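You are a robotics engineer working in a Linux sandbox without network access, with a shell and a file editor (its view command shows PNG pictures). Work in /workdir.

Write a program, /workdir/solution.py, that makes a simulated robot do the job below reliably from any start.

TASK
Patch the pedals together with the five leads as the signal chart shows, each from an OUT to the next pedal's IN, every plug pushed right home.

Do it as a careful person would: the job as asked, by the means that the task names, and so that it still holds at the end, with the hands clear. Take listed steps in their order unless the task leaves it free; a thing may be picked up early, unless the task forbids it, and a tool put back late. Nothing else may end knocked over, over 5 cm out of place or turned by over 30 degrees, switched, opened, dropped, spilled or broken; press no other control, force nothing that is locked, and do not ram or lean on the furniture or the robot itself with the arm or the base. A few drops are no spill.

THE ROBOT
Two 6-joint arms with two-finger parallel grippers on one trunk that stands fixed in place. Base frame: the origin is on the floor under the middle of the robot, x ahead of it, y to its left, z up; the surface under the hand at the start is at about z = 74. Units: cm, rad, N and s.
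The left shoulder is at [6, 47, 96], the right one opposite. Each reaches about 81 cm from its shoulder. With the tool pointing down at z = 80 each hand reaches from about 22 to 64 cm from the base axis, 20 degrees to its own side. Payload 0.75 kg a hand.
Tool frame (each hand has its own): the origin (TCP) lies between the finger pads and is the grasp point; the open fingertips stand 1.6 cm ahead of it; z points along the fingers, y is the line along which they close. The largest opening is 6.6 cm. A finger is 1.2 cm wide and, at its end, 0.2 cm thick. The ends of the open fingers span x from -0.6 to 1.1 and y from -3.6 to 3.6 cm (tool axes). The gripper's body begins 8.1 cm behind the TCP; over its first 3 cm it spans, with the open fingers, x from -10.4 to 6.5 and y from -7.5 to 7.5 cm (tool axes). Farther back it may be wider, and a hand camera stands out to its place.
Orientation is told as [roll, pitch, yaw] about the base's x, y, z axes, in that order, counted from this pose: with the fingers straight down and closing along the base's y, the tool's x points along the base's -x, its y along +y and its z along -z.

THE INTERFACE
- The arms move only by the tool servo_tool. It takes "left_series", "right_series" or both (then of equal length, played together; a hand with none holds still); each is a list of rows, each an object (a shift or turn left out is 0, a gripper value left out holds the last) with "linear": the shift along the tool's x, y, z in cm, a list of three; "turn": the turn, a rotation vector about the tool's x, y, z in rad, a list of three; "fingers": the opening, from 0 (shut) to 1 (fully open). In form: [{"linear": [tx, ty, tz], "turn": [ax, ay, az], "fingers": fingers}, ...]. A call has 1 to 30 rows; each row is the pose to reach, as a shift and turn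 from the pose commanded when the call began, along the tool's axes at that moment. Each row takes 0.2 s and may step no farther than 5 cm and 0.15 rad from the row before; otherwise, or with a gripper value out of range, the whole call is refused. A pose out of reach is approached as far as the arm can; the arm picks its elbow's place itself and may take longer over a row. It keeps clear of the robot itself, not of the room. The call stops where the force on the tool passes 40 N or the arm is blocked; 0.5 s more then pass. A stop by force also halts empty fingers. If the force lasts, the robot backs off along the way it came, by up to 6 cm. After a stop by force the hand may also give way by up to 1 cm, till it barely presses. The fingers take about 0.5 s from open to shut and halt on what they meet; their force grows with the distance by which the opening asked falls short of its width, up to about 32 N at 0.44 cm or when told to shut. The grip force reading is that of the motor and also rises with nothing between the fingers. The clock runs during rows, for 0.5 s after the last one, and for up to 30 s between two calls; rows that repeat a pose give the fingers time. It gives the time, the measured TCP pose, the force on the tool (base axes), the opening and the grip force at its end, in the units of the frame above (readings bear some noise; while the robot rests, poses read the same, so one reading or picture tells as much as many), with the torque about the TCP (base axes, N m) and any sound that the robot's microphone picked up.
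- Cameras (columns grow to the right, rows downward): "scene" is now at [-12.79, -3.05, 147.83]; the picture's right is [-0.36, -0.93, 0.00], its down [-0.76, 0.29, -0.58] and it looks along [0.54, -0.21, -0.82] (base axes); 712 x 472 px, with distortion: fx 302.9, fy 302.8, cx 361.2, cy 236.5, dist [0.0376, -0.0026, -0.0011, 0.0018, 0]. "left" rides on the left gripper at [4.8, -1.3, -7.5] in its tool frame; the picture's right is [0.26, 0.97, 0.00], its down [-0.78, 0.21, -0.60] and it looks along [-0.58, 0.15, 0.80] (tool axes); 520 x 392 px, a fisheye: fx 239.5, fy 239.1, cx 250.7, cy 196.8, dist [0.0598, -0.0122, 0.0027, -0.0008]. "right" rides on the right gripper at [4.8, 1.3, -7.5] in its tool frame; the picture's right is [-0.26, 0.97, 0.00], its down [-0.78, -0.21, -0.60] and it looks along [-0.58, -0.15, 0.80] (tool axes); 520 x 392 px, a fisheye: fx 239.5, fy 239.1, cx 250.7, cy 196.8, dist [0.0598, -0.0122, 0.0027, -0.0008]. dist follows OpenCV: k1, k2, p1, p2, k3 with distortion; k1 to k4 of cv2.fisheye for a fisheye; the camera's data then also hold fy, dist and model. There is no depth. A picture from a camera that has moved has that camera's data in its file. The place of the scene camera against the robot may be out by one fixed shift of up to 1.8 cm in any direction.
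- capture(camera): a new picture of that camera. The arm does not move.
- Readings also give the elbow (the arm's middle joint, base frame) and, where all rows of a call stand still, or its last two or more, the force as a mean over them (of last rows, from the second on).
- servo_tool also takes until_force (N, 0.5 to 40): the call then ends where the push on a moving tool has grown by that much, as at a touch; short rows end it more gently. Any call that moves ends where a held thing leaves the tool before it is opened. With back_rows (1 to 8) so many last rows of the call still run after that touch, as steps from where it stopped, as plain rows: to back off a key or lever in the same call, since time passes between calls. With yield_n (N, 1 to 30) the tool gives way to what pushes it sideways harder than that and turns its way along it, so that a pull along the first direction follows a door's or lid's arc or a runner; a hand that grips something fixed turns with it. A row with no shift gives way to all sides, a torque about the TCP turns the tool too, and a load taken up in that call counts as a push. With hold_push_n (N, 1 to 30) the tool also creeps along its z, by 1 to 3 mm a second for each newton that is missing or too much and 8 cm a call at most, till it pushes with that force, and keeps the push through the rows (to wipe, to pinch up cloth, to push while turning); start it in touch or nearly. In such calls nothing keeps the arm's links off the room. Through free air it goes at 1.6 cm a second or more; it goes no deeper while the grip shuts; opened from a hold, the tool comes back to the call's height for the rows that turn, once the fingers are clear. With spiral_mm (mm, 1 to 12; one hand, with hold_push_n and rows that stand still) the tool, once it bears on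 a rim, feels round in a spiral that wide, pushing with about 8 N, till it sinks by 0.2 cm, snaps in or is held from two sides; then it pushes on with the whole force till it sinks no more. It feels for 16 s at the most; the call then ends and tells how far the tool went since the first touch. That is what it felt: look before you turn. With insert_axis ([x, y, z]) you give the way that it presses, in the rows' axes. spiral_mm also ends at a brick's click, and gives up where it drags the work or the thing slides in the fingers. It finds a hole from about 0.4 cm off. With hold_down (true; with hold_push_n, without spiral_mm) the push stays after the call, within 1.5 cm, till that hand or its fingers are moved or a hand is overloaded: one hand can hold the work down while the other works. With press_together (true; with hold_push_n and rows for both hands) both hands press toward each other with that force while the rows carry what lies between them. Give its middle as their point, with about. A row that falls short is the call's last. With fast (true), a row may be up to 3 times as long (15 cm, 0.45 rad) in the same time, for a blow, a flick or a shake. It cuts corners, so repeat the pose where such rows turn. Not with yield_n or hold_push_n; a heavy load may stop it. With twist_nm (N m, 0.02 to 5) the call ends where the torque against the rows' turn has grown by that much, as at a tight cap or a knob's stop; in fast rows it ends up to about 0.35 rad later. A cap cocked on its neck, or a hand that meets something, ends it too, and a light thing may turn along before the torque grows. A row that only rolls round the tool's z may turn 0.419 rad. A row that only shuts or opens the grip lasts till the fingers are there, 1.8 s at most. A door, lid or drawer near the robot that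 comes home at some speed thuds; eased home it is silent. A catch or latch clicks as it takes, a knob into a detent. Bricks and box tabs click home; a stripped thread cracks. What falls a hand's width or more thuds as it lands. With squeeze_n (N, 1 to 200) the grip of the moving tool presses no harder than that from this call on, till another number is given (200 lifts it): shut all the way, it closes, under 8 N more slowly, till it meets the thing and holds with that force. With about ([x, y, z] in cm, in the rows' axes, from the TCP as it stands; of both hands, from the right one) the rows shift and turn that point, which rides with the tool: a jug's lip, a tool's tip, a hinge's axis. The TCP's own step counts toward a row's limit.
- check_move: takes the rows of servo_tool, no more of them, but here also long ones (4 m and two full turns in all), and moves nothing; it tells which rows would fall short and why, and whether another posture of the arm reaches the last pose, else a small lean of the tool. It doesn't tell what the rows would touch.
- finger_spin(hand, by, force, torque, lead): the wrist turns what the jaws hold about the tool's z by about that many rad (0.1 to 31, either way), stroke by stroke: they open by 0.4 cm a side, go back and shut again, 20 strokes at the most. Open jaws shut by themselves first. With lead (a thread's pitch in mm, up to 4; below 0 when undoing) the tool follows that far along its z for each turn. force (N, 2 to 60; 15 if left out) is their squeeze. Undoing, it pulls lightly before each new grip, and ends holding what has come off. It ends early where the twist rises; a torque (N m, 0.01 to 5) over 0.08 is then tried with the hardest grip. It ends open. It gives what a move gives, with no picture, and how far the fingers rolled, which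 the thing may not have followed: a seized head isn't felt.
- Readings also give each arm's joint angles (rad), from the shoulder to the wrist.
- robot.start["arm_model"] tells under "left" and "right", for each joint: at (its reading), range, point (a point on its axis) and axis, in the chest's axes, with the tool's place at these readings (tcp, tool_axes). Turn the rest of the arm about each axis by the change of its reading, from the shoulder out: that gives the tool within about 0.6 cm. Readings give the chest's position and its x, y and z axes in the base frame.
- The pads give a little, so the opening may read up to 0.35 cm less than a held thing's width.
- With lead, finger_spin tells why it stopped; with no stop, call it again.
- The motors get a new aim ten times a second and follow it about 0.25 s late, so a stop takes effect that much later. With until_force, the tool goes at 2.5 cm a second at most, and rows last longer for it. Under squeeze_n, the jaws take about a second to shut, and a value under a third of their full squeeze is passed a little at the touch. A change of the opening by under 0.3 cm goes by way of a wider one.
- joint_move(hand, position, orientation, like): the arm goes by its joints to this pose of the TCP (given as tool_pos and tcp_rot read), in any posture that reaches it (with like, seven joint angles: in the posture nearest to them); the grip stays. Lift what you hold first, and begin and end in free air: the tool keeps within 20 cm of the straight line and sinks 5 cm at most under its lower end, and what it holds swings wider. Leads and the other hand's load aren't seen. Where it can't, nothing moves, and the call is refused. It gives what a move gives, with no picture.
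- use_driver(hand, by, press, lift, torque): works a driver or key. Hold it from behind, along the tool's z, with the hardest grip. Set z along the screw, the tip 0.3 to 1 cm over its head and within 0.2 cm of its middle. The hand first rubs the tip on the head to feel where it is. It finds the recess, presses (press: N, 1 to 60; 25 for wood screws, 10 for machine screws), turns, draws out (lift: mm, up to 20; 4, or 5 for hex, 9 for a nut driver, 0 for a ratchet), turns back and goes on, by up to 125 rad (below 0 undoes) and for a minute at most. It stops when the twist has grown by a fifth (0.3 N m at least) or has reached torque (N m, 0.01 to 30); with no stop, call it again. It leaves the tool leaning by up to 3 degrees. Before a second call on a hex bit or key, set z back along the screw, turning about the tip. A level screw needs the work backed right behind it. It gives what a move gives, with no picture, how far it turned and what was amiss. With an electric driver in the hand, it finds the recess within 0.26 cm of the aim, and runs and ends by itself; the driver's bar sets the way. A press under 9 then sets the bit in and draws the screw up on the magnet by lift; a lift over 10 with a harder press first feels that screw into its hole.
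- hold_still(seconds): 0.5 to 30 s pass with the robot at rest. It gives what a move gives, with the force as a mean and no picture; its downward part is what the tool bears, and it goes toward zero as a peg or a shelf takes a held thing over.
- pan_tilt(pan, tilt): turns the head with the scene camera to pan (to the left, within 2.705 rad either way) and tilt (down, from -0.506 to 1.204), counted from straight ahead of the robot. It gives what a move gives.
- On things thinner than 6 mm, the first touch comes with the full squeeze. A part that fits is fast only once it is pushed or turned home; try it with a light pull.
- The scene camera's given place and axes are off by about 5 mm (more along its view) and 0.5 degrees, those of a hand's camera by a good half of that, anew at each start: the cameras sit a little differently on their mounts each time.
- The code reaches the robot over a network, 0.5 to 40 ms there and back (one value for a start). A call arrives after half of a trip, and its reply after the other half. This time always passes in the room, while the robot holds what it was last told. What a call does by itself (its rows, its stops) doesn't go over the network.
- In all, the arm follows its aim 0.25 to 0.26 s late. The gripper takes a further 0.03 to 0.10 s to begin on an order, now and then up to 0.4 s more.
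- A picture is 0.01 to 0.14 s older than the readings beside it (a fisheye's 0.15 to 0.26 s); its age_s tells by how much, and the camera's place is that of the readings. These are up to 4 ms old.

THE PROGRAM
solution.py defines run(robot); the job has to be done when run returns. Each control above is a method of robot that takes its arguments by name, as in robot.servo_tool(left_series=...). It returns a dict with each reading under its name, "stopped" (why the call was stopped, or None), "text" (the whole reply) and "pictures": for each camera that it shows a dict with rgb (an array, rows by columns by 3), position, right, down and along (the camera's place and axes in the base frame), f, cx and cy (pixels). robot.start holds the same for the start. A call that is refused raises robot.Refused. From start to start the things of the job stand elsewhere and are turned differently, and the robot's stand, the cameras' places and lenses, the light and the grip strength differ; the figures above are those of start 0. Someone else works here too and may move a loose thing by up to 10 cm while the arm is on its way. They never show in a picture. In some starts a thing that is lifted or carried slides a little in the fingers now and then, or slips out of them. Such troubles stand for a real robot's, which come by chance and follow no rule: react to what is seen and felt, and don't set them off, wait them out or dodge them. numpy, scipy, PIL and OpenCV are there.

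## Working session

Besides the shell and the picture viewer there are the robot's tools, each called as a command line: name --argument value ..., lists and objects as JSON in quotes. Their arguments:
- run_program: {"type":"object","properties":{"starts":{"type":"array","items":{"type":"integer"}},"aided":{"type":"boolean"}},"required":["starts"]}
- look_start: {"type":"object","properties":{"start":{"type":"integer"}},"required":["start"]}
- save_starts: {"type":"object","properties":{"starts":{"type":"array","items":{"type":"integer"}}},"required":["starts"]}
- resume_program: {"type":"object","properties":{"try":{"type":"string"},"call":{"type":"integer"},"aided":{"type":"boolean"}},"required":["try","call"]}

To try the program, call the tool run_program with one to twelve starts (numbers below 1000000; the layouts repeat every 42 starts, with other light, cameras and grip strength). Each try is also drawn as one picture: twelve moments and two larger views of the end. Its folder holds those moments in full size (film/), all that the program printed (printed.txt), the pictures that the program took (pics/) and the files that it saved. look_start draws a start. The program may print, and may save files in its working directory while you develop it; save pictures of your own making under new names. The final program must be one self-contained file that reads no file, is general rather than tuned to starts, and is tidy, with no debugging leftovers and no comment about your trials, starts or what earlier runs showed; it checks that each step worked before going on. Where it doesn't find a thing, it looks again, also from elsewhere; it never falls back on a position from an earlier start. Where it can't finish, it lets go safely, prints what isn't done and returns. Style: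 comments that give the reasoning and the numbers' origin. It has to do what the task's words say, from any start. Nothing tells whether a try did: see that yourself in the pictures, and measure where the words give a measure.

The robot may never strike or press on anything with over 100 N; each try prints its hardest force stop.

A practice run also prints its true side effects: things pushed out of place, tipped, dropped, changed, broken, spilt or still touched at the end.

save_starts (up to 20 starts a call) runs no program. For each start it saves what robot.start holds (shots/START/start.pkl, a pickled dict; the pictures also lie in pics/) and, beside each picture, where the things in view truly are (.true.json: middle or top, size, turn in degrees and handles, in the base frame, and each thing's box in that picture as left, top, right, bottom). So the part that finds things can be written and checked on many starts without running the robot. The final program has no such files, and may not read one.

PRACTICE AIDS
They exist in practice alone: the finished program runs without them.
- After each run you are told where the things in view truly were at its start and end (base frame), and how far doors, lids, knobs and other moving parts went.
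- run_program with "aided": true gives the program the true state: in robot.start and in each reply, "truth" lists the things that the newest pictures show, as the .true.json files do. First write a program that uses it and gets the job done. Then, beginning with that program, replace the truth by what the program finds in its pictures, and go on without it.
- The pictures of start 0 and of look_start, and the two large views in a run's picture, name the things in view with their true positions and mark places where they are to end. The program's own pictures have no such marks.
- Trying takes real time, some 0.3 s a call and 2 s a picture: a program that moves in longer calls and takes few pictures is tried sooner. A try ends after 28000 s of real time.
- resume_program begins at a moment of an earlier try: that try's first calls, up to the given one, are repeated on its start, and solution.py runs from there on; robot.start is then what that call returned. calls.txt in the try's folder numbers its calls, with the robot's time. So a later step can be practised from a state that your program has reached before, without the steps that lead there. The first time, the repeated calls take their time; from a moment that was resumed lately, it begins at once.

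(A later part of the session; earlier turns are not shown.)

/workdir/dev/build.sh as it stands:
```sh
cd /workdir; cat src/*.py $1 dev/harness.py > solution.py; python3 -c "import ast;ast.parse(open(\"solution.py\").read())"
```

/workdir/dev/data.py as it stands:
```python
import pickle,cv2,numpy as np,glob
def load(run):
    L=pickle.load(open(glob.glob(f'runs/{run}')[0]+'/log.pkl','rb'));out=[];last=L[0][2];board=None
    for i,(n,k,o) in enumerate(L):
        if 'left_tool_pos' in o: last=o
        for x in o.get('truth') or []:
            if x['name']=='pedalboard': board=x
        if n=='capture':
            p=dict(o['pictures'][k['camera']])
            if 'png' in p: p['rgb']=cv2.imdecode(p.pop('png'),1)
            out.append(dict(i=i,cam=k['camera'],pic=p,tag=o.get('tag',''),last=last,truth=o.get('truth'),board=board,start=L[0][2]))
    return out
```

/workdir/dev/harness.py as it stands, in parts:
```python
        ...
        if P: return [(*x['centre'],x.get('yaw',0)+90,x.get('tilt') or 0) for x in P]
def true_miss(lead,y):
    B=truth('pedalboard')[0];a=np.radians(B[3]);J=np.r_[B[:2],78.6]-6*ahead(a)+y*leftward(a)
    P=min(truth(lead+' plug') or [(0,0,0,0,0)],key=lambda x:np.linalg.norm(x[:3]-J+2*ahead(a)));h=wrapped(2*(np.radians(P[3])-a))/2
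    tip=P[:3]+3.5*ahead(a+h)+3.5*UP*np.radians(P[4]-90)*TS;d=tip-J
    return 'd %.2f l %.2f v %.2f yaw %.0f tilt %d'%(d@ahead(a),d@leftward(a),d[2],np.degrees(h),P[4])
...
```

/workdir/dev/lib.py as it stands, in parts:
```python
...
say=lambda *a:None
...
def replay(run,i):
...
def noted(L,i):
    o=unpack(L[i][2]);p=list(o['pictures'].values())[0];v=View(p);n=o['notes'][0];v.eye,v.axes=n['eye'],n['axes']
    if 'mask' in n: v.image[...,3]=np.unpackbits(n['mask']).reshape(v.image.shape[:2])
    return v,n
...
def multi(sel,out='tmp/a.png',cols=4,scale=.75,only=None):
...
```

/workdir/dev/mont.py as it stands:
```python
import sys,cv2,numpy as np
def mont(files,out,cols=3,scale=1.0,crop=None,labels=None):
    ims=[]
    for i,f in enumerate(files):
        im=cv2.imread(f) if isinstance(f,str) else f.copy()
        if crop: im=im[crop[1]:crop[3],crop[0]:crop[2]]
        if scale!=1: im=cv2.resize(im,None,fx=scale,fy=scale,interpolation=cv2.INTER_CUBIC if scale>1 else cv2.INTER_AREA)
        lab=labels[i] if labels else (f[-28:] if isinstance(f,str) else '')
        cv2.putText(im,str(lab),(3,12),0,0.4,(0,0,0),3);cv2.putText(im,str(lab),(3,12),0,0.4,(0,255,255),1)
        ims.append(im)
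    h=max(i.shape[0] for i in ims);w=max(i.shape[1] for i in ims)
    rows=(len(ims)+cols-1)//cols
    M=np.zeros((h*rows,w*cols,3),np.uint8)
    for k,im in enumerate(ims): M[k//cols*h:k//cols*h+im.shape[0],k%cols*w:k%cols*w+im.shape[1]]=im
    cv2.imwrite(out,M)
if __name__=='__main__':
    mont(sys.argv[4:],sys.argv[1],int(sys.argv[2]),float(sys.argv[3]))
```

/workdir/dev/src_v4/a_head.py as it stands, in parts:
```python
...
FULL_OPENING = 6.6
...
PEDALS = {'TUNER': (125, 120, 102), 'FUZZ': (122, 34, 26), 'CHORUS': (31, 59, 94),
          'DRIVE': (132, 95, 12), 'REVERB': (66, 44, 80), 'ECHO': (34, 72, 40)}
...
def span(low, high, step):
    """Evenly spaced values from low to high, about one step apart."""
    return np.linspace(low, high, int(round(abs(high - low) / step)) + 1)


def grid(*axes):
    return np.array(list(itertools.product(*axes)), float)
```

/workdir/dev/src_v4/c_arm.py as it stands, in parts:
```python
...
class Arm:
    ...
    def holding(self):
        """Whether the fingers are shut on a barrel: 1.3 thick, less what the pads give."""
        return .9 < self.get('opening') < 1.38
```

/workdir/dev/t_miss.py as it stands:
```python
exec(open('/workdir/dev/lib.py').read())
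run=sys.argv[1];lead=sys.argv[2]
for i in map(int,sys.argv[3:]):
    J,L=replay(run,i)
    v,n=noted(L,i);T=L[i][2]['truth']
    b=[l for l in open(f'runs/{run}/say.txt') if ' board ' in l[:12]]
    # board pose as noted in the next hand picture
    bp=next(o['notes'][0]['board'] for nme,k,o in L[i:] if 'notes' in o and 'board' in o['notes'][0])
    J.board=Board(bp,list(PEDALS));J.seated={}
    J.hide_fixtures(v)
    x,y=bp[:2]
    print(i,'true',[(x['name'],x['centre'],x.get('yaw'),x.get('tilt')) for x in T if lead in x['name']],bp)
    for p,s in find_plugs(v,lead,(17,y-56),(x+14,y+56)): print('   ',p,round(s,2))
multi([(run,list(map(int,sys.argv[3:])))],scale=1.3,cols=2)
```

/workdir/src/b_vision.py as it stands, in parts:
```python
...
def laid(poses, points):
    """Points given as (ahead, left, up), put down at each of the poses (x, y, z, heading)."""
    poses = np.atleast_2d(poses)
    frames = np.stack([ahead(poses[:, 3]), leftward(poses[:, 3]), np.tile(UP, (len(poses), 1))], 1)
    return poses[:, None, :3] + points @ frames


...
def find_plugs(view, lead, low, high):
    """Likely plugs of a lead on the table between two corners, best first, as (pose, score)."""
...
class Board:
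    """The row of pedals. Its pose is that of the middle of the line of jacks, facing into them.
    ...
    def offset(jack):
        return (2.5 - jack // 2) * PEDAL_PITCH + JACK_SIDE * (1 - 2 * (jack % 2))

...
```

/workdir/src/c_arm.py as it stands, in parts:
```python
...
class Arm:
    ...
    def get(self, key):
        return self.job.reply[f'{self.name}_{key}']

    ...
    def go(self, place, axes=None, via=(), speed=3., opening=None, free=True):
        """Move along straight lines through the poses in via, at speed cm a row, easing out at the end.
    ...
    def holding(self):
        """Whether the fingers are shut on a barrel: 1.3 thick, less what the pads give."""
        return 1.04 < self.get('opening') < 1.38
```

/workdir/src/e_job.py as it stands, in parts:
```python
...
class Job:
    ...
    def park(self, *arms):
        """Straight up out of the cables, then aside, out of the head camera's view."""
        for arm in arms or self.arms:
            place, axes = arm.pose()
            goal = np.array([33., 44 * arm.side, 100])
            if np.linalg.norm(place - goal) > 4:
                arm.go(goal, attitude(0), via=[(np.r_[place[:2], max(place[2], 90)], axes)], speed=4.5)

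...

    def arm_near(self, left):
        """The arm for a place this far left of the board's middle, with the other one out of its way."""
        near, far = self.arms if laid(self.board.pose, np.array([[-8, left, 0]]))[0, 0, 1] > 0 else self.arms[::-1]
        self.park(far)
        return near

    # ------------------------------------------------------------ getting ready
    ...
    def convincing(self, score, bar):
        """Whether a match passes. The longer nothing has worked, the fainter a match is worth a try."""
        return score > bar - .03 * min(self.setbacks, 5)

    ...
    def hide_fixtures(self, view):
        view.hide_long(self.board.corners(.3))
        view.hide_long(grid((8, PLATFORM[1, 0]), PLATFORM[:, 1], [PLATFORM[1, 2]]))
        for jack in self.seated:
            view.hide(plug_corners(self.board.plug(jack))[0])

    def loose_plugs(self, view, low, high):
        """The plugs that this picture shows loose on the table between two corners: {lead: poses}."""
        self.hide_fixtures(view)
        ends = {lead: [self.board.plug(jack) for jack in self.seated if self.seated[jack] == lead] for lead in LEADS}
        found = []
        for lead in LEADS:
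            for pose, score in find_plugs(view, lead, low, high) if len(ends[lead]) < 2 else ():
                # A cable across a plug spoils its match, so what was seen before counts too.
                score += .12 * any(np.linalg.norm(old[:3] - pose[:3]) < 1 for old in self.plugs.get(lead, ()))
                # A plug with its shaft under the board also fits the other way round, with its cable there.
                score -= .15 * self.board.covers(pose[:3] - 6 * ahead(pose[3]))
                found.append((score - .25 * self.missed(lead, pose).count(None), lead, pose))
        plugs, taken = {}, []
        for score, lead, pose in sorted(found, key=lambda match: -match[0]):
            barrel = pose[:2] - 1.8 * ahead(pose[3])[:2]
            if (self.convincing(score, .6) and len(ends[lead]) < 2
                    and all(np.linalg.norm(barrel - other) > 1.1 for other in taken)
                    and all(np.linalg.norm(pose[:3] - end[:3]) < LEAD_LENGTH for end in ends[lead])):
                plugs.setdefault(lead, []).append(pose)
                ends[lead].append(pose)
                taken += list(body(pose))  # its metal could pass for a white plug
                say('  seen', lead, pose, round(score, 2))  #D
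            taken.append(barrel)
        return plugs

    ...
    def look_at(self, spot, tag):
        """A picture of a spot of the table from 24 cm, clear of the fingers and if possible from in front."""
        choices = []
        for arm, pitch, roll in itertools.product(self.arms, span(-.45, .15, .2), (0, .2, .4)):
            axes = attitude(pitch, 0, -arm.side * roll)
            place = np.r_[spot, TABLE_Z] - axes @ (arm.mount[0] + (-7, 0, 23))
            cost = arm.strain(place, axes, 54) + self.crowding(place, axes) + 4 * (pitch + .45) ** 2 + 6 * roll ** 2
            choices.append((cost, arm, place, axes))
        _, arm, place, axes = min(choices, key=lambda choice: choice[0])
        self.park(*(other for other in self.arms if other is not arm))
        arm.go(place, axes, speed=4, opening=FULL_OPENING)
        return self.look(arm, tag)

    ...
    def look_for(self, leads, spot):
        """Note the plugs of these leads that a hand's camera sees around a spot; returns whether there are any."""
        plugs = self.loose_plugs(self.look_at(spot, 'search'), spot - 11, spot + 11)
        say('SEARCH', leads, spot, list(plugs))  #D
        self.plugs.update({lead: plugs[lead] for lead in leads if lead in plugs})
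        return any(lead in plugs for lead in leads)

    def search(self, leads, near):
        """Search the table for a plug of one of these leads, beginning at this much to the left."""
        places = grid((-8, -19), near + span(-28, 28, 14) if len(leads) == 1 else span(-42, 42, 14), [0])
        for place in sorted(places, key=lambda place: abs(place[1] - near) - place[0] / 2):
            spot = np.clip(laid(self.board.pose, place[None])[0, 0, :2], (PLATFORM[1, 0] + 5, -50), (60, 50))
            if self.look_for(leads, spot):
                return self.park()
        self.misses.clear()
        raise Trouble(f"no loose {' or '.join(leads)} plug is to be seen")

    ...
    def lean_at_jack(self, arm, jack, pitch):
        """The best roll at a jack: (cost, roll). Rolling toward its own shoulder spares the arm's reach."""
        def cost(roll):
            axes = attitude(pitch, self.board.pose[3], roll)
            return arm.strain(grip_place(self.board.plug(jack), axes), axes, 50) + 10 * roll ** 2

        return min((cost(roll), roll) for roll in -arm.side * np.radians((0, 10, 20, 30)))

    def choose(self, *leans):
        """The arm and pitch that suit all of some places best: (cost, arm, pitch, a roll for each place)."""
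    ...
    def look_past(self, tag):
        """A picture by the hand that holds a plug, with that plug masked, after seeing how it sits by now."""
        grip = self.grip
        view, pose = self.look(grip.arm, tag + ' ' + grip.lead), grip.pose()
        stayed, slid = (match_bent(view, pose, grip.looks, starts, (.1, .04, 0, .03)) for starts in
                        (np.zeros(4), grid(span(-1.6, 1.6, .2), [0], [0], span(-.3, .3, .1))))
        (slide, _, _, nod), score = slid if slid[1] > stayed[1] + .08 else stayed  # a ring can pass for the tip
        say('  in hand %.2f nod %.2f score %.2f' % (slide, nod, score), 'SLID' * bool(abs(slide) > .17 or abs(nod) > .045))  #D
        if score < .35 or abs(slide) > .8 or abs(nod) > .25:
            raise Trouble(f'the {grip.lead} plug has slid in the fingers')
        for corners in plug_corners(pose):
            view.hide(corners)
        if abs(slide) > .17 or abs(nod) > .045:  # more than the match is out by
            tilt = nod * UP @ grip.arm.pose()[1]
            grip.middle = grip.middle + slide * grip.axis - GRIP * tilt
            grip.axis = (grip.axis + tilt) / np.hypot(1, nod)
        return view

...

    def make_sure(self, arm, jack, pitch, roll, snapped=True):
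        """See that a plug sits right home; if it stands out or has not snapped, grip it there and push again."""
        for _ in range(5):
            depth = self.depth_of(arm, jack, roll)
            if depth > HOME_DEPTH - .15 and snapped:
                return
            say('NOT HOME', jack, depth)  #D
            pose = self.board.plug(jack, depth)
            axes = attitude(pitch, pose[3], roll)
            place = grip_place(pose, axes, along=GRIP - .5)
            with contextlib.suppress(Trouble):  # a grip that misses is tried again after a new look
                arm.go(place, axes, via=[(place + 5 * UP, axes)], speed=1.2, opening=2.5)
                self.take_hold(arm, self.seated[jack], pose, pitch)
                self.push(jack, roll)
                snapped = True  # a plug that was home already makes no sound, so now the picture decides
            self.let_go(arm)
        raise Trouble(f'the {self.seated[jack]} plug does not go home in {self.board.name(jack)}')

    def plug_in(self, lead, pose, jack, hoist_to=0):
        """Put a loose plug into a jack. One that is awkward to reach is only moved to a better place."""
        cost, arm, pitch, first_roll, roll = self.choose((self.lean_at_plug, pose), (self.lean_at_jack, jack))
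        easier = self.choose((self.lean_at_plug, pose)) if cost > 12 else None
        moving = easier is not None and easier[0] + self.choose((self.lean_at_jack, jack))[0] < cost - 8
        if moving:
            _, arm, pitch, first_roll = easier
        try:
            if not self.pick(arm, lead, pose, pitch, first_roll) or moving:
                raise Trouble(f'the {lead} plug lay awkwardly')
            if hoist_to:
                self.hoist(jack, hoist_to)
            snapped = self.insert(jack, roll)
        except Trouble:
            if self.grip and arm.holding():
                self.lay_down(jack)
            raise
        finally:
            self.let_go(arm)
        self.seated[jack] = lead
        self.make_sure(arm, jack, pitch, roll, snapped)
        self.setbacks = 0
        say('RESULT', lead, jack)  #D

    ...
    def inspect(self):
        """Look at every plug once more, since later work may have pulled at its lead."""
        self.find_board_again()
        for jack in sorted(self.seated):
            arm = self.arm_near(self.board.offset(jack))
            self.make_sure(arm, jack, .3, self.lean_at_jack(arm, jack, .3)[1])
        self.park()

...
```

```bash
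cd /workdir && awk '$1>=392 && $1<=470' runs/024_start162/say.txt | sed 's/ dq .* F / F /' | cut -c1-190; awk '$1>=522 && $1<=545' runs/024_start162/say.txt | sed 's/ dq .* F / F /' | cut -c1-190
```

```text
393 left to [24.1 13.4 77.3] err [-0.08 -0.2   0.12] rot [-0.2 -0.   0.9] F [ 0. -2.  4.] 
395   low [25.25 13.81 74.65  0.3 ] 0.81 grip -1.5 2.5 0.0
396 left to [24.3 13.5 77.1] err [-0.03  0.16 -0.15] rot [0.1 0.3 0.3] F [-3.  4.  2.] 
397 left to [24.3 13.5 76.6] err [ 0.06  0.08 -0.01] rot [ 0.   0.1 -0.2] F [-3.  7.  5.] 
398 left to [24.3 13.5 76.3] err [0.08 0.06 0.03] rot [ 0.   0.1 -0.2] F [-3.  7.  4.] 
399 left to [24.3 13.5 76. ] err [ 0.1   0.08 -0.01] rot [-0.2 -0.  -0.1] F [ 1. -0.  3.] 
400 left to [24.3 13.5 75.7] err [0.08 0.08 0.24] rot [-0.  -0.1 -0. ] F [-5. 10. 10.] 
401   touch 0.34 usual 0.30
403   held 1.18 [0.03 0.04 0.01 0.  ] 0.77 [(24.5, 18.4, 74.6, 20.0, 90), (26.2, 13.7, 74.7, 18.0, 91)]
404 left to [33.8 -3.4 84.3] err [-0.09  0.29 -0.17] rot [0.3 0.2 0.1] F [-10.  13.   2.] 
405   in hand 0.00 nod -0.03 score 0.74 
405   rings [4] [5] moved [ 0.02 -0.41  0.    0.  ]
406 left to [34.3 -3.9 79.8] err [ 0.11 -0.17 -0.06] rot [ 0.  -0.2 -0.2] F [-10.  13.   4.] 
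407   in hand 0.00 nod -0.01 score 0.79 
407   rings [4] [5] moved [ 0.11  0.07  0.   -0.  ]
408 left to [36.  -3.  79.8] err [ 0.11 -0.16  0.01] rot [-0.2 -0.5 -0.1] F [-3.  3.  3.] 
409 left to [36.9 -3.  79.8] err [-0.07  0.06 -0.01] rot [-0.2 -0.1 -0.1] F [-12.  13.   4.] 
410 left to [37.5 -3.  79.8] err [-0.07 -0.05 -0.1 ] rot [0.2 0.  0.1] F [-12.  13.   2.] 
410   aim 0 0 [-0.57 -0.04 -0.11] TRUE d -0.41 l -0.01 v -0.20 yaw 1 tilt 90
411   push 0 depth -0.21 off [-0.02  0.01] rot [0.1 0.  0.1] [-12.  13.   2.] TRUE d -0.11 l 0.09 v -0.10 yaw 1 tilt 90
412   push 0 depth 0.03 off [ 0.02 -0.1 ] rot [0.2 0.1 0.2] [-13.  13.   3.] TRUE d 0.19 l 0.10 v -0.10 yaw 1 tilt 90
413   push 0 depth 0.29 off [-0.1   0.02] rot [0.1 0.2 0.1] [-13.  13.   3.] TRUE d 0.39 l 0.00 v 0.00 yaw 1 tilt 90
414   push 0 depth 0.55 off [-0.09  0.01] rot [-0.   0.2  0.2] [-12.  12.   4.] TRUE d 0.59 l 0.01 v 0.00 yaw 1 tilt 90
415   push 0 depth 0.73 off [-0.06  0.03] rot [-0.   0.2  0.2] [-13.  13.   4.] TRUE d 0.89 l 0.01 v 0.00 yaw 1 tilt 90
416   push 0 depth 0.92 off [-0.08  0.06] rot [ 0.1  0.2 -0.1] [-14.  13.   4.] TRUE d 0.99 l -0.05 v 0.00 yaw 0 tilt 90
417   push 0 depth 1.07 off [-0.1   0.04] rot [ 0.2  0.4 -0.2] [-18.  16.   5.] TRUE d 1.19 l 0.02 v 0.00 yaw 1 tilt 90
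418   push 2 depth 1.12 off [-0.1   0.04] rot [ 0.2  0.4 -0.2] [-12.  10.   5.] TRUE d 1.19 l -0.04 v 0.00 yaw 0 tilt 90
419   push 4 depth 1.63 off [-0.08 -0.  ] rot [ 0.1 -0.4 -0. ] [-19.  14.   2.] TRUE d 1.69 l -0.04 v -0.06 yaw 0 tilt 91
420   push 4 depth 1.69 off [-0.14  0.02] rot [0.3 0.3 0.3] [-19.  12.   6.] TRUE d 1.79 l 0.03 v 0.00 yaw 1 tilt 90
421   push 6 depth 1.71 off [-0.16  0.04] rot [0.4 0.7 0.6] [-15.   8.   7.] TRUE d 1.79 l -0.07 v 0.00 yaw 1 tilt 90
422   push 8 depth 1.73 off [-0.18  0.04] rot [0.4 0.7 0.8] [-27.  18.   8.] TRUE d 1.79 l -0.01 v 0.00 yaw 2 tilt 90
423   push 10 depth 1.75 off [-0.19  0.03] rot [0.3 0.7 0.9] [-25.  13.   8.] TRUE d 1.79 l -0.01 v 0.00 yaw 2 tilt 90
424      | stopped in row 4 (left hand): the force on the tool passed its limit at 40 N (the readings are from after the stop); the commanded pose is now the measured one
424   push 12 depth 1.93 off [-0.16  0.07] rot [0.5 0.6 1.2] [-2.  3.  2.] TRUE d 1.89 l -0.01 v 0.00 yaw 2 tilt 90
425      | stopped in row 4 (left hand): the force on the tool passed its limit at 40 N (the readings are from after the stop); the commanded pose is now the measured one
425   push 12 depth 2.03 off [-0.17  0.08] rot [0.5 0.7 1.2] [ 1. -2.  4.] TRUE d 1.89 l 0.09 v 0.00 yaw 2 tilt 90
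426   push 14 depth 2.19 off [-0.22  0.06] rot [0.2 0.4 1.2] [-32.  16.  13.] TRUE d 1.87 l 0.02 v 0.00 yaw 3 tilt 90
427      | stopped in row 4 (left hand): the force on the tool passed its limit at 40 N (the readings are from after the stop); the commanded pose is now the measured one
427   push 14 depth 2.36 off [-0.17  0.1 ] rot [0.  0.3 1.2] [-7.  7.  2.] TRUE d 1.87 l 0.02 v 0.06 yaw 3 tilt 89
428      | stopped in row 4 (left hand): the force on the tool passed its limit at 40 N (the readings are from after the stop); the commanded pose is now the measured one
428   push 14 depth 2.44 off [-0.19  0.09] rot [0.3 0.5 1.3] [ 1. -0.  4.] TRUE d 1.87 l 0.02 v 0.06 yaw 3 tilt 89
429      | stopped in row 4 (left hand): the force on the tool passed its limit at 40 N (the readings are from after the stop); the commanded pose is now the measured one
429   push 16 depth 2.59 off [-0.2   0.11] rot [0.3 0.5 1.3] [ 2. -2.  3.] TRUE d 1.87 l 0.02 v 0.06 yaw 3 tilt 89
430      | stopped in row 4 (left hand): the force on the tool passed its limit at 40 N (the readings are from after the stop); the commanded pose is now the measured one
430   push 18 depth 3.06 off [-0.2   0.08] rot [ 0.1 -0.3  1.1] [ 12. -12.   2.] TRUE d 2.08 l -0.03 v 0.00 yaw 2 tilt 90
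431      | stopped in row 4 (left hand): the force on the tool passed its limit at 40 N (the readings are from after the stop); the commanded pose is now the measured one
431   push 18 depth 3.35 off [-0.17  0.09] rot [ 0.1 -0.6  1.1] [ 8. -6.  4.] TRUE d 2.07 l 0.07 v 0.06 yaw 2 tilt 89
432      | stopped in row 4 (left hand): the force on the tool passed its limit at 40 N (the readings are from after the stop); the commanded pose is now the measured one
432   push 18 depth 3.84 off [-0.16  0.07] rot [-0.2 -1.   0.8] [ 12. -10.   0.] TRUE d 1.96 l -0.06 v 0.00 yaw 2 tilt 90
435 left to [38.9 -3.1 86.5] err [-0.33  0.04 -0.5 ] rot [0.5 0.7 0. ] F [ 10. -15.  -4.] 
436   rings [] [4, 5] moved [ 1.31  0.09  0.   -0.  ]
436   rings [] [4, 5, 6, 7] moved [ 0.2  -0.08  0.   -0.  ]
436   seat 4 [-0.58 -0.06 -0.06  0.  ] 0.6 TRUE d 1.96 l -0.09 v 0.00 yaw 0 tilt 90
436 NOT HOME 4 2.425
437 left to [41.3 -3.2 79.3] err [-0.31 -0.   -0.22] rot [0.3 0.5 0.3] F [ 2. -2.  4.] 
439   held 1.06 [-0.2   0.06 -0.05  0.  ] 0.65 [(26.2, 14.3, 74.7, 86.0, 90), (43.5, -3.7, 78.5, -4.0, 91)]
440   push 0 depth 2.23 off [-0.14  0.03] rot [ 0.3  0.4 -0.4] [-19.  17.   6.] TRUE d 1.96 l -0.02 v 0.00 yaw 1 tilt 90
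443 left to [40.5 -3.1 86.5] err [ 0.09 -0.02  0.01] rot [0.  0.4 0.2] F [ 12. -15.  -4.] 
444   rings [] [2, 3, 4, 5] moved [ 0.09  0.11  0.   -0.01]
444   seat 4 [-0.8  -0.15 -0.05  0.  ] 0.68 TRUE d 1.96 l -0.09 v 0.00 yaw 0 tilt 90
444 NOT HOME 4 2.2
445 left to [41.2 -3.1 79.3] err [-0.07  0.18 -0.25] rot [0.5 0.  0.4] F [ 2. -3.  5.] 
447   held 1.05 [-0.03  0.07 -0.04  0.  ] 0.65 [(26.1, 14.3, 74.7, 86.0, 90), (43.5, -3.7, 78.6, -4.0, 90)]
448   push 0 depth 2.20 off [-0.18  0.03] rot [ 0.2  0.4 -0.5] [-18.  15.   7.] TRUE d 1.95 l 0.01 v 0.06 yaw 0 tilt 89
451 left to [40.6 -2.9 86.5] err [ 0.14 -0.08  0.16] rot [ 0.  -0.1 -0. ] F [ 12. -16.  -4.] 
452   rings [] [2, 3, 4, 5] moved [ 0.01  0.02  0.   -0.01]
452   seat 4 [-0.83 -0.16 -0.05  0.  ] 0.69 TRUE d 1.96 l -0.09 v 0.00 yaw 0 tilt 90
452 NOT HOME 4 2.175
453 left to [41.2 -3.  79.3] err [-0.26  0.02 -0.34] rot [0.4 0.1 0.2] F [ 3. -2.  4.] 
456 left to [40.7 -2.9 86.5] err [ 0.09 -0.03  0.2 ] rot [ 0.1  0.2 -0. ] F [ 13. -16.  -4.] 
457   rings [] [2, 3, 4, 5] moved [-0.03 -0.03  0.   -0.  ]
457   seat 4 [-0.95 -0.06 -0.05  0.  ] 0.7 TRUE d 1.95 l -0.05 v 0.00 yaw -1 tilt 90
457 NOT HOME 4 2.05
458 left to [41.1 -3.1 79.3] err [ 0.    0.29 -0.43] rot [0.2 0.4 0.4] F [-2.  2.  4.] 
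461 left to [40.7 -2.9 86.5] err [-0.   -0.13  0.25] rot [-0.1  0.1 -0.1] F [ 12. -16.  -3.] 
462   rings [] [2, 3, 4, 5] moved [-0.07  0.01  0.   -0.  ]
462   seat 4 [-0.97 -0.09 -0.05  0.  ] 0.69 TRUE d 1.85 l 0.01 v 0.00 yaw 0 tilt 90
462 NOT HOME 4 2.025
463 left to [41.  -3.1 79.3] err [-0.12  0.05 -0.21] rot [-0.  -0.1  0.4] F [ 2. -3.  4.] 
465   held 1.05 [ 0.    0.06 -0.04  0.  ] 0.66 [(26.1, 14.3, 74.7, 86.0, 90), (43.4, -3.7, 78.6, -5.0, 91)]
466   push 0 depth 2.03 off [-0.11  0.03] rot [ 0.5  0.2 -0.8] [-18.  17.   6.] TRUE d 1.85 l -0.05 v 0.00 yaw -1 tilt 90
468 TROUBLE the red plug does not go home in CHORUS IN
469 left to [ 33.  44. 100.] err [ 0.04 -0.02  0.63] rot [ 0.2  0.1 -0.3] F [ 7. -2. -1.] 
470 board 0.93 [ 1.66 -0.12  0.   -0.03] [(50.7, -10.5, 78.5, -3.0, 0)]
470   seen red [25.2  14.65 74.65  1.43] 0.85
470 choose [(1.9, 'left', array([11.,  9., -0.]))]
522 left to [ 33.  44. 100.] err [0.01 0.11 0.29] rot [ 0.3 -0.4  0.1] F [ 4. -1. -5.] 
523 right to [40.5 -3.7 86.8] err [ 0.06 -0.28 -0.15] rot [-0.7  0.  -0.2] F [ -9. -14.   0.] 
524   rings [] [2, 3, 4, 5] moved [0.07 0.24 0.   0.  ]
524   seat 4 [-1.02 -0.08 -0.04  0.  ] 0.72 TRUE d 1.85 l -0.05 v -0.06 yaw -1 tilt 91
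524 NOT HOME 4 1.975
525 right to [40.6 -3.4 79.8] err [ 0.05 -0.13 -0.12] rot [-0.6  0.  -0.1] F [-4. -6.  5.] 
527   held 1.19 [ 0.15 -0.06 -0.    0.  ] 0.66 [(45.3, 10.9, 78.6, -3.0, 91), (43.4, -3.8, 78.6, -3.0, 91)]
528   push 0 depth 2.13 off [0.01 0.01] rot [-0.4  0.8 -0.1] [-16. -16.   4.] TRUE d 1.85 l -0.05 v 0.00 yaw -1 tilt 90
529   push 2 depth 2.14 off [0.02 0.01] rot [-0.4  0.8 -0.1] [-13.  -8.   5.] TRUE d 1.85 l -0.05 v 0.00 yaw -1 tilt 90
530   push 4 depth 2.17 off [ 0.03 -0.02] rot [-0.4  0.6 -0.3] [-16. -10.   4.] TRUE d 1.85 l -0.05 v -0.06 yaw -1 tilt 91
531   push 6 depth 2.22 off [ 0.04 -0.01] rot [-0.5  0.7 -0.1] [-21. -15.   2.] TRUE d 1.85 l -0.05 v 0.00 yaw -1 tilt 90
532   push 8 depth 2.30 off [ 0.05 -0.01] rot [-0.3  0.6 -0.2] [-19.  -9.   5.] TRUE d 1.95 l -0.05 v 0.00 yaw -1 tilt 90
533   push 10 depth 2.74 off [-0.01  0.07] rot [-0.1  0.4  0. ] [-16.  -6.   2.] TRUE d 2.46 l -0.06 v 0.06 yaw 0 tilt 89
534   push 10 depth 3.12 off [-0.07  0.07] rot [-0.2  0.   0.4] [-21. -12.   2.] TRUE d 2.76 l -0.04 v 0.00 yaw 0 tilt 90
535      | heard: snap
535   push 10 depth 3.34 off [-0.03  0.08] rot [-0.1  0.3  0.2] [-26. -16.   2.] TRUE d 2.96 l -0.03 v 0.06 yaw 0 tilt 89
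536   push 10 depth 3.34 off [-0.02  0.08] rot [-0.1  0.4  0.1] [-23. -11.   3.] TRUE d 2.96 l -0.03 v 0.06 yaw 0 tilt 89
539 right to [40.6 -3.4 86.8] err [-0.05 -0.08 -0.17] rot [-0.4  0.3  0.2] F [10. 13. -5.] 
540   rings [] [2, 3, 4, 5] moved [0.06 0.   0.   0.  ]
540   seat 4 [ 0.18 -0.15 -0.04  0.  ] 0.63 TRUE d 2.96 l -0.03 v 0.00 yaw 0 tilt 90
541 right to [40.5 -6.8 86.8] err [ 0.06 -0.07 -0.  ] rot [-0.  -0.2  0. ] F [ 9. 11. -4.] 
542   rings [] [4, 5, 6, 7] moved [ 0.03 -0.02  0.    0.  ]
542   seat 5 [ 0.13 -0.13 -0.05  0.  ] 0.67 TRUE d 2.95 l -0.04 v 0.00 yaw 0 tilt 90
543 right to [ 40.2 -12.4  86.8] err [-0.08  0.   -0.24] rot [0.3 0.1 0. ] F [10. 12. -4.] 
544   rings [] [4, 5, 6, 7] moved [ 0.03 -0.08  0.    0.  ]
544   seat 6 [ 0.05 -0.03 -0.03  0.  ] 0.8 TRUE d 2.94 l -0.05 v 0.00 yaw 0 tilt 90
545 right to [ 40.1 -16.1  86.8] err [0.05 0.01 0.07] rot [ 0.  -0.1 -0.3] F [10. 12. -3.] 
```

```bash
cd /workdir && grep -h " choose " runs/02[0124]*/say.txt | sed 's/.*\[(//; s/,.*//' | python3 -c "
import sys,numpy as np
c=np.array([float(x) for x in sys.stdin]);print(len(c),np.histogram(c,[0,1,2,3,4,5,6,7,8,10,12,20,1000]))"; awk '$1>=379 && $1<=478' runs/024_start134/say.txt | grep -v " to \[\|SEARCH" | cut -c1-150 | head -30; python3 - <<'EOF'
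exec(open('/workdir/dev/lib.py').read())
multi([('024_start134',[337,379,389,401,469,472,476]),('024_start219',[269,279]),('024_start232',[86,88,92,95,97,102,108,115,116,118,120,141])],cols=5,scale=.62)
EOF
```

```text
581 (array([372,  95,  38,  17,   8,   9,   4,   2,   3,   2,   9,  22]), array([   0,    1,    2,    3,    4,    5,    6,    7,    8,   10,   12,
         20, 1000]))
379 board 0.94 [ 0.05 -0.02  0.    0.  ] [(60.2, 4.3, 78.5, 2.0, 0)]
407 TROUBLE no loose red plug is to be seen
409 board 0.94 [ 0.05 -0.02  0.    0.  ] [(60.2, 4.3, 78.5, 2.0, 0)]
437 TROUBLE no loose red plug is to be seen
439 board 0.94 [ 0.05 -0.02  0.    0.  ] [(60.2, 4.3, 78.5, 2.0, 0)]
439   seen red [ 26.34 -46.72  74.65   1.07] 0.56
439 plan 21.1 red 0 2  snag [0]
439 choose [(174.8, 'right', array([11.,  9., 30.]))]
439 choose [(2.0, 'right', array([11.,  9.]))]
439 choose [(0.0, 'left', array([18., -0.]))]
441   hover [ 26.44 -47.02  74.65   1.47] 0.38
442 TROUBLE the red plug is not where it seemed to be
444 board 0.94 [ 0.05 -0.02  0.    0.  ] [(60.2, 4.3, 78.5, 2.0, 0)]
469   seen red [61.47 38.45 74.65  0.26] 0.76
470 plan 4.1 red 0 2  snag [0]
470 choose [(1.5, 'left', array([18., -9., -0.]))]
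472   hover [61.59 38.6  74.65  0.26] 0.8
476   low [61.69 38.63 74.65  0.26] 0.63 grip -1.5 2.5 0.0
```

View /workdir/tmp/a.png

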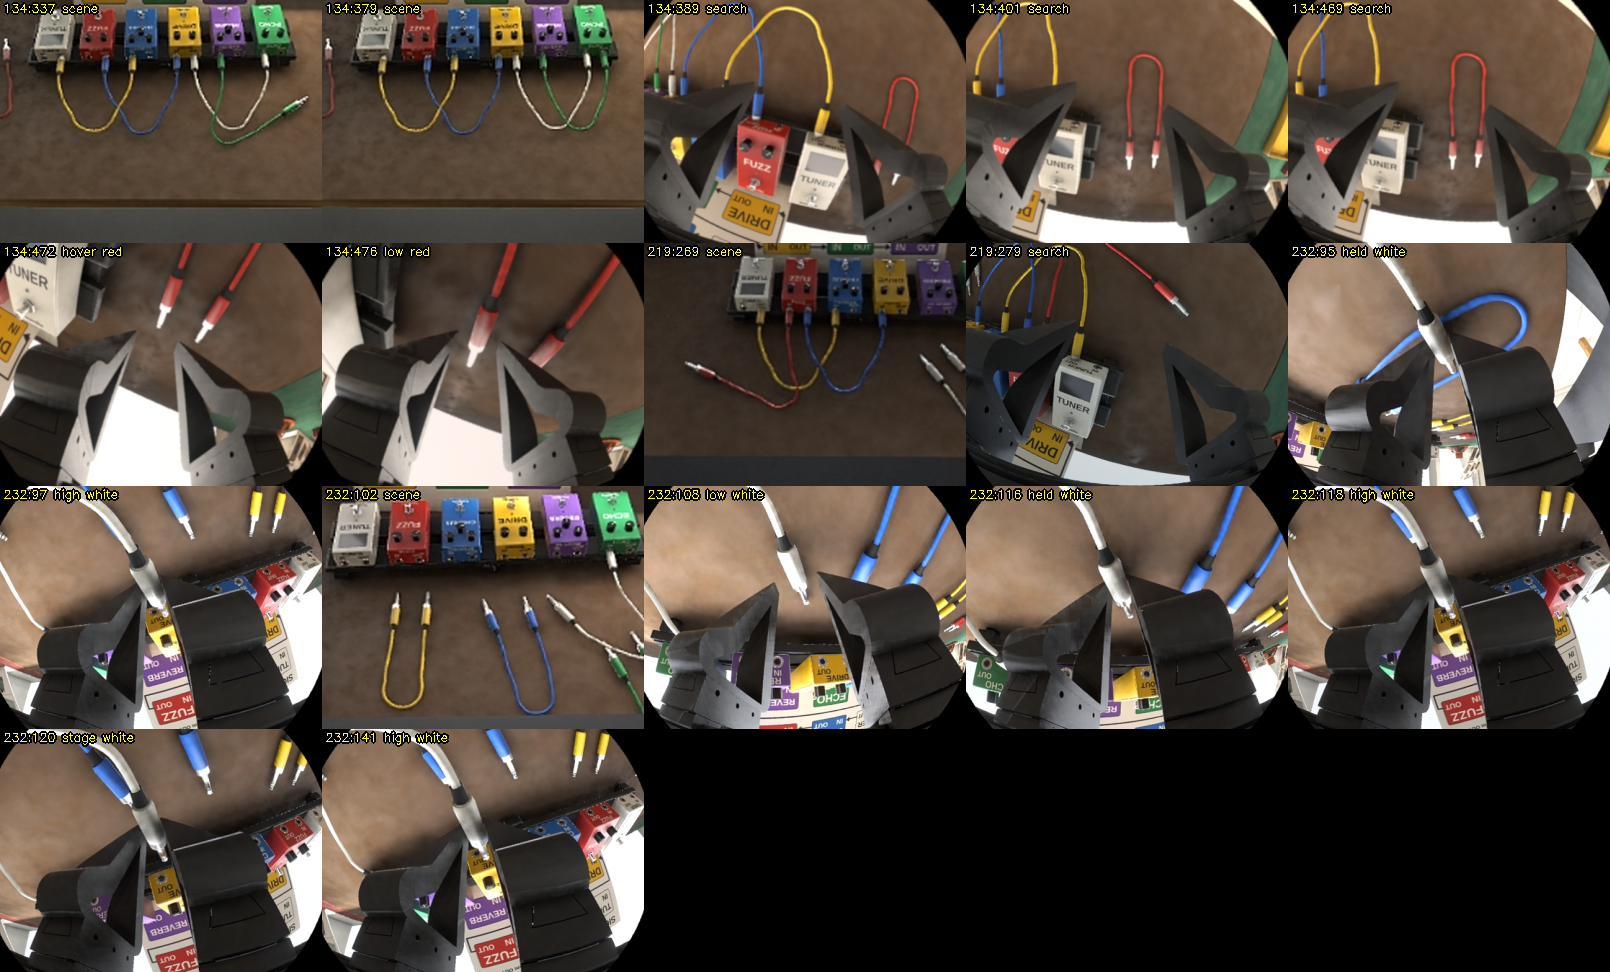

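```bash
cd /workdir && python3 dev/t_miss.py 024_start219 red 269 2>&1 | head -5 | cut -c1-250; cat > dev/t_nod.py <<'EOF'
exec(open('/workdir/dev/lib.py').read())
import re
R=[]
for run in sorted(sum((glob.glob(f'runs/{r}_*') for r in sys.argv[1:]),[])):
    L=pickle.load(open(run+'/log.pkl','rb'))
    for l in open(run+'/say.txt'):
        m=re.match(r'(\d+) +in hand (\S+) nod (\S+) score (\S+)',l)
        if m:
            i=int(m[1]);n=L[i][2]['notes'][0];lead=n['tag'].split()[1]
            P=[x for x in L[i][2].get('truth') or [] if x['name']==lead+' plug']
            if not P: continue
            p=min(P,key=lambda x:np.linalg.norm(x['centre'][2]-n['grip'][2])+.1*np.linalg.norm(np.array(x['centre'])-n['grip'][:3]))
            R.append((run[5:],i,n['tag'],float(m[2]),float(m[3]),float(m[4]),np.radians(90-p.get('tilt',90))))
print(len(R),'true nod pct',np.percentile([abs(r[6]) for r in R],[50,90,97,99,100]))
for r in R:
    if abs(r[3])>.17 or abs(r[4])>.045 or abs(r[6])>.06 or r[5]<.55: print(*r[:6],'true %.2f'%r[6])
EOF
python3 dev/t_nod.py 021 022 024 | grep -v 022_start175
```

```text
269 true [('red patch lead', [36.3, 9.5, 75.7], None, None), ('red plug', [39.0, 23.6, 74.7], -27.0, 90), ('red plug', [50.6, 6.8, 78.6], -91.0, 91)] [50.82 -8.73 78.6  -0.04]
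    [39.35 23.64 74.65  1.01] 0.7
    [45.7   8.17 74.65  2.77] 0.54
    [42.41  5.16 74.65 -2.37] 0.45
    [30.87 11.55 74.65 -2.99] 0.45
718 true nod pct [0.   0.03 0.08 0.16 0.96]
021_start134 88 high white 0.03 0.0 0.52 true -0.02
021_start141 221 high red -0.05 -0.05 0.68 true 0.00
021_start141 353 high white 0.0 -0.01 0.46 true 0.02
021_start141 355 stage white -0.03 -0.03 0.52 true 0.00
021_start43 55 high white -0.1 -0.07 0.6 true 0.00
021_start43 102 high white -0.08 -0.1 0.47 true 0.12
021_start43 369 high blue 0.0 -0.07 0.69 true 0.00
021_start43 371 stage blue 0.0 0.01 0.72 true -0.07
021_start43 382 stage blue -0.03 0.03 0.72 true -0.09
021_start43 393 stage blue -0.03 0.06 0.73 true -0.10
021_start73 54 stage green -0.05 -0.01 0.53 true 0.00
021_start73 95 high green 0.0 -0.05 0.63 true 0.02
021_start73 462 high white 0.03 -0.01 0.49 true -0.02
021_start73 464 stage white 0.05 -0.01 0.52 true -0.02
021_start88 105 high white -0.03 -0.03 0.48 true 0.02
021_start88 482 high red 0.03 -0.02 0.57 true 0.16
021_start88 484 stage red -0.08 -0.11 0.54 true 0.16
022_start134 190 high white 0.0 -0.01 0.51 true 0.00
022_start162 494 stage red 0.13 -0.04 0.42 true 0.12
022_start162 543 stage red -0.15 0.06 0.61 true -0.17
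022_start162 552 stage red -0.13 0.04 0.57 true -0.33
022_start162 561 stage red -0.1 0.08 0.6 true -0.35
022_start174 197 high white 0.0 0.01 0.4 true 0.07
022_start174 199 stage white 0.0 0.02 0.45 true 0.07
022_start174 211 stage white 0.0 0.02 0.45 true 0.07
022_start174 320 high green -0.08 -0.05 0.64 true 0.00
022_start179 261 high yellow -0.05 -0.07 0.82 true 0.00
022_start179 263 stage yellow 0.03 0.06 0.84 true -0.07
022_start179 304 high yellow -0.08 -0.05 0.74 true 0.00
022_start185 55 high white -0.08 0.05 0.66 true -0.05
022_start185 99 high white -0.03 0.04 0.52 true 0.00
022_start185 282 stage yellow -0.05 0.04 0.74 true -0.07
022_start185 292 stage yellow -0.08 0.04 0.74 true -0.07
022_start185 302 stage yellow -0.05 0.04 0.74 true -0.07
022_start185 371 high blue -0.35 -0.02 0.42 true -0.94
022_start185 373 stage blue 0.03 -0.01 0.44 true -0.96
022_start188 167 high white 0.0 0.0 0.54 true 0.05
022_start201 331 high red -0.1 0.0 0.69 true -0.07
022_start201 333 stage red -0.08 0.03 0.75 true -0.07
022_start201 376 high red -0.03 -0.06 0.68 true 0.00
022_start205 305 high white 0.03 -0.02 0.5 true 0.00
022_start67 356 high white 0.0 0.07 0.26 true 0.56
022_start67 390 high white -0.08 -0.06 0.41 true 0.21
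022_start67 392 stage white 0.03 -0.01 0.52 true 0.16
022_start67 452 high white 0.0 0.0 0.51 true 0.00
024_start134 88 high blue -0.05 0.09 0.75 true -0.10
024_start134 264 high white 0.0 -0.01 0.52 true 0.00
024_start134 307 high green -0.03 0.01 0.73 true -0.07
024_start134 309 stage green -0.03 0.02 0.71 true -0.09
024_start175 108 high white 0.0 0.01 0.47 true 0.00
024_start213 427 high red -0.03 -0.07 0.76 true 0.00
024_start213 429 stage red 0.03 0.05 0.78 true -0.07
024_start219 241 high red -0.1 -0.09 0.63 true 0.02
024_start219 243 stage red 0.08 0.05 0.67 true -0.09
024_start224 452 high red 0.0 -0.05 0.78 true 0.02
024_start226 375 high white -0.03 0.0 0.53 true 0.02
024_start231 379 high white -0.05 0.01 0.51 true -0.02
024_start232 55 high white -0.05 -0.03 0.52 true -0.02
024_start232 97 high white -0.35 -0.29 0.48 true 0.12
024_start232 118 high white -0.1 -0.07 0.53 true 0.07
024_start232 120 stage white 1.78 -0.41 0.6 true 0.02
024_start232 141 high white -0.1 -0.07 0.52 true 0.07
024_start232 143 stage white 0.05 -0.01 0.47 true 0.00
024_start232 455 high blue -0.1 0.06 0.81 true -0.09
024_start67 252 high white -0.18 0.11 0.57 true -0.14
024_start67 344 high blue -0.08 0.06 0.79 true -0.10
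```

```bash
cd /workdir && awk '$1>=225 && $1<=283' runs/024_start219/say.txt | grep "seen\|RESULT\|board\|plan" | cut -c1-120; python3 - <<'EOF'
exec(open('/workdir/dev/lib.py').read())
run='024_start219';i=269
J,L=replay(run,i);v,n=noted(L,i)
bp=next(o['notes'][0]['board'] for nme,k,o in L[i:] if 'notes' in o and 'board' in o['notes'][0])
J.board=Board(bp,list(PEDALS));J.seated={4:'yellow',1:'yellow',3:'blue',6:'blue',2:'red'}
J.hide_fixtures(v);x,y=bp[:2]
for lead in ('red','white','green'):
    print(lead,[(p[[0,1,3]].round(1).tolist(),round(s,2)) for p,s in find_plugs(v,lead,(17,y-56),(x+14,y+56))[:4]])
EOF
```

```text
225 board 0.94 [ 0.04 -0.02  0.    0.  ] [(56.8, -8.9, 78.5, -1.0, 0)]
225   seen white [ 42.55 -25.25  74.65   0.49] 1.0
225   seen green [ 42.51 -35.68  74.65   0.08] 1.0
225   seen white [ 40.05 -20.64  74.65   0.49] 0.99
225   seen green [ 43.03 -40.91  74.65   0.08] 0.99
225   seen red [43.58 29.72 74.65  0.15] 0.99
225   seen red [44.27 24.49 74.65  0.13] 0.97
225 plan 4.7 red 1 2  snag [0, 0, 0]
267 RESULT red 2
269 board 0.94 [ 0.03 -0.02  0.   -0.  ] [(56.8, -8.9, 78.5, -1.0, 0)]
269   seen white [ 42.53 -25.26  74.65   0.49] 1.0
269   seen green [ 42.5  -35.68  74.65   0.08] 1.0
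269   seen white [ 40.06 -20.65  74.65   0.49] 0.99
269   seen green [ 43.01 -40.9   74.65   0.08] 0.99
276   seen white [ 42.07 -24.71  74.65   0.49] 0.96
276   seen white [ 39.67 -20.09  74.65   0.49] 0.95
279   seen red [39.69 23.77 74.65  1.09] 0.82
red [([39.4, 23.6, 1.0], 0.7), ([45.5, 8.2, 2.7], 0.55), ([42.4, 5.2, -2.4], 0.45), ([30.9, 11.6, -3.0], 0.45)]
white [([42.5, -25.3, 0.5], 0.88), ([40.1, -20.6, 0.5], 0.87), ([39.8, 24.1, 1.1], 0.71), ([42.5, -25.4, -2.6], 0.68)]
green [([42.5, -35.7, 0.1], 0.88), ([43.0, -40.9, 0.1], 0.87), ([29.5, -43.3, -2.4], 0.47), ([26.7, -42.2, -0.7], 0.46)]
```

```bash
cd /workdir && grep -n "arm_near\|viewpoint" src/*.py && python3 - <<'EOF'
def sub(path, old, new):
    s=open(path).read()
    assert s.count(old)==1,(path,old,s.count(old))
    open(path,'w').write(s.replace(old,new))
A,D,E='src/c_arm.py','src/d_plan.py','src/e_job.py'
sub(A,"return 1.04 < self.get","return .9 < self.get")
sub(E,'''    def arm_near(self, left):
        """The arm for a place this far left of the board's middle, with the other one out of its way."""
        near, far = self.arms if laid(self.board.pose, np.array([[-8, left, 0]]))[0, 0, 1] > 0 else self.arms[::-1]
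        self.park(far)
        return near
''','''    def make_way_for(self, arm):
        self.park(*(other for other in self.arms if other is not arm))
''')
sub(E,'''        self.park(*(other for other in self.arms if other is not arm))
        arm.go(place, axes, speed=4, opening=FULL_OPENING)''','''        self.make_way_for(arm)
        arm.go(place, axes, speed=4, opening=FULL_OPENING)''')
sub(E,'''    def make_sure(self, arm, jack, pitch, roll, snapped=True):
        """See that a plug sits right home; if it stands out or has not snapped, grip it there and push again."""
''','''    def make_sure(self, jack, snapped=True):
        """See that a plug sits right home; if it stands out or has not snapped, grip it there and push again."""
        _, arm, pitch, roll = self.choose((self.lean_at_jack, jack))
        self.make_way_for(arm)
''')
sub(E,"self.make_sure(arm, jack, pitch, roll, snapped)","self.make_sure(jack, snapped)")
sub(E,'''            arm = self.arm_near(self.board.offset(jack))
            self.make_sure(arm, jack, .3, self.lean_at_jack(arm, jack, .3)[1])
''','''            self.make_sure(jack)
''')
sub(E,'''if cost > 12 else None
        moving = easier is not None and easier[0] + self.choose((self.lean_at_jack, jack))[0] < cost - 8''','''if cost > 7 else None
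        moving = easier is not None and easier[0] + self.choose((self.lean_at_jack, jack))[0] < cost - 5''')
sub(E,'''        places = grid((-8, -19), near + span(-28, 28, 14) if len(leads) == 1 else span(-42, 42, 14), [0])
        for place in sorted(places, key=lambda place: abs(place[1] - near) - place[0] / 2):''','''        places = np.vstack([grid((-8, -19), span(-42, 42, 14), [0]), grid([4], (-39, 39), [0])])
        for place in sorted(places, key=lambda place: abs(place[1] - near) + abs(place[0] + 8) / 2):''')
sub(E,"spot - 11, spot + 11)","spot - 12, spot + 12)")
sub(E,'''        (slide, _, _, nod), score = slid if slid[1] > stayed[1] + .08 else stayed  # a ring can pass for the tip
''','''        # A ring behind the plug can pass for its tip, so a slide has to fit clearly better to be believed.
        (slide, _, _, nod), score = slid if slid[1] > stayed[1] + .08 + .03 * self.setbacks else stayed
''')
sub(E,'''        if score < .35 or abs(slide)''','''        if not self.convincing(score, .35) or abs(slide)''')
sub(E,'''            taken.append(barrel)
''','''            if lead != 'white':
                taken.append(barrel)
''')
EOF
sh dev/build.sh; python3 -c "import solution"; sed -n '/def loose_plugs/,/def survey/p' src/e_job.py
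```

```text
src/e_job.py:72:    def viewpoint(self, arm, back, left, up, pitch_deg, swing_deg=0, roll_deg=0):
src/e_job.py:77:    def arm_near(self, left):
src/e_job.py:120:            arm.go(*self.viewpoint(arm, back, left * arm.side, *rest), speed=4)
src/e_job.py:644:            arm = self.arm_near(self.board.offset(jack))
    def loose_plugs(self, view, low, high):
        """The plugs that this picture shows loose on the table between two corners: {lead: poses}."""
        self.hide_fixtures(view)
        ends = {lead: [self.board.plug(jack) for jack in self.seated if self.seated[jack] == lead] for lead in LEADS}
        found = []
        for lead in LEADS:
            for pose, score in find_plugs(view, lead, low, high) if len(ends[lead]) < 2 else ():
                # A cable across a plug spoils its match, so what was seen before counts too.
                score += .12 * any(np.linalg.norm(old[:3] - pose[:3]) < 1 for old in self.plugs.get(lead, ()))
                # A plug with its shaft under the board also fits the other way round, with its cable there.
                score -= .15 * self.board.covers(pose[:3] - 6 * ahead(pose[3]))
                found.append((score - .25 * self.missed(lead, pose).count(None), lead, pose))
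        plugs, taken = {}, []
        for score, lead, pose in sorted(found, key=lambda match: -match[0]):
            barrel = pose[:2] - 1.8 * ahead(pose[3])[:2]
            if (self.convincing(score, .6) and len(ends[lead]) < 2
                    and all(np.linalg.norm(barrel - other) > 1.1 for other in taken)
                    and all(np.linalg.norm(pose[:3] - end[:3]) < LEAD_LENGTH for end in ends[lead])):
                plugs.setdefault(lead, []).append(pose)
                ends[lead].append(pose)
                taken += list(body(pose))  # its metal could pass for a white plug
                say('  seen', lead, pose, round(score, 2))  #D
            if lead != 'white':
                taken.append(barrel)
        return plugs

    def survey(self):
```

```bash
cd /workdir && sed -i "s/^def true_miss(lead,y):/def true_miss(lead,y):\n    if not truth('pedalboard'): return ''/" dev/harness.py && sh dev/build.sh && python3 -c "import solution"
```

```text
(no output)
```

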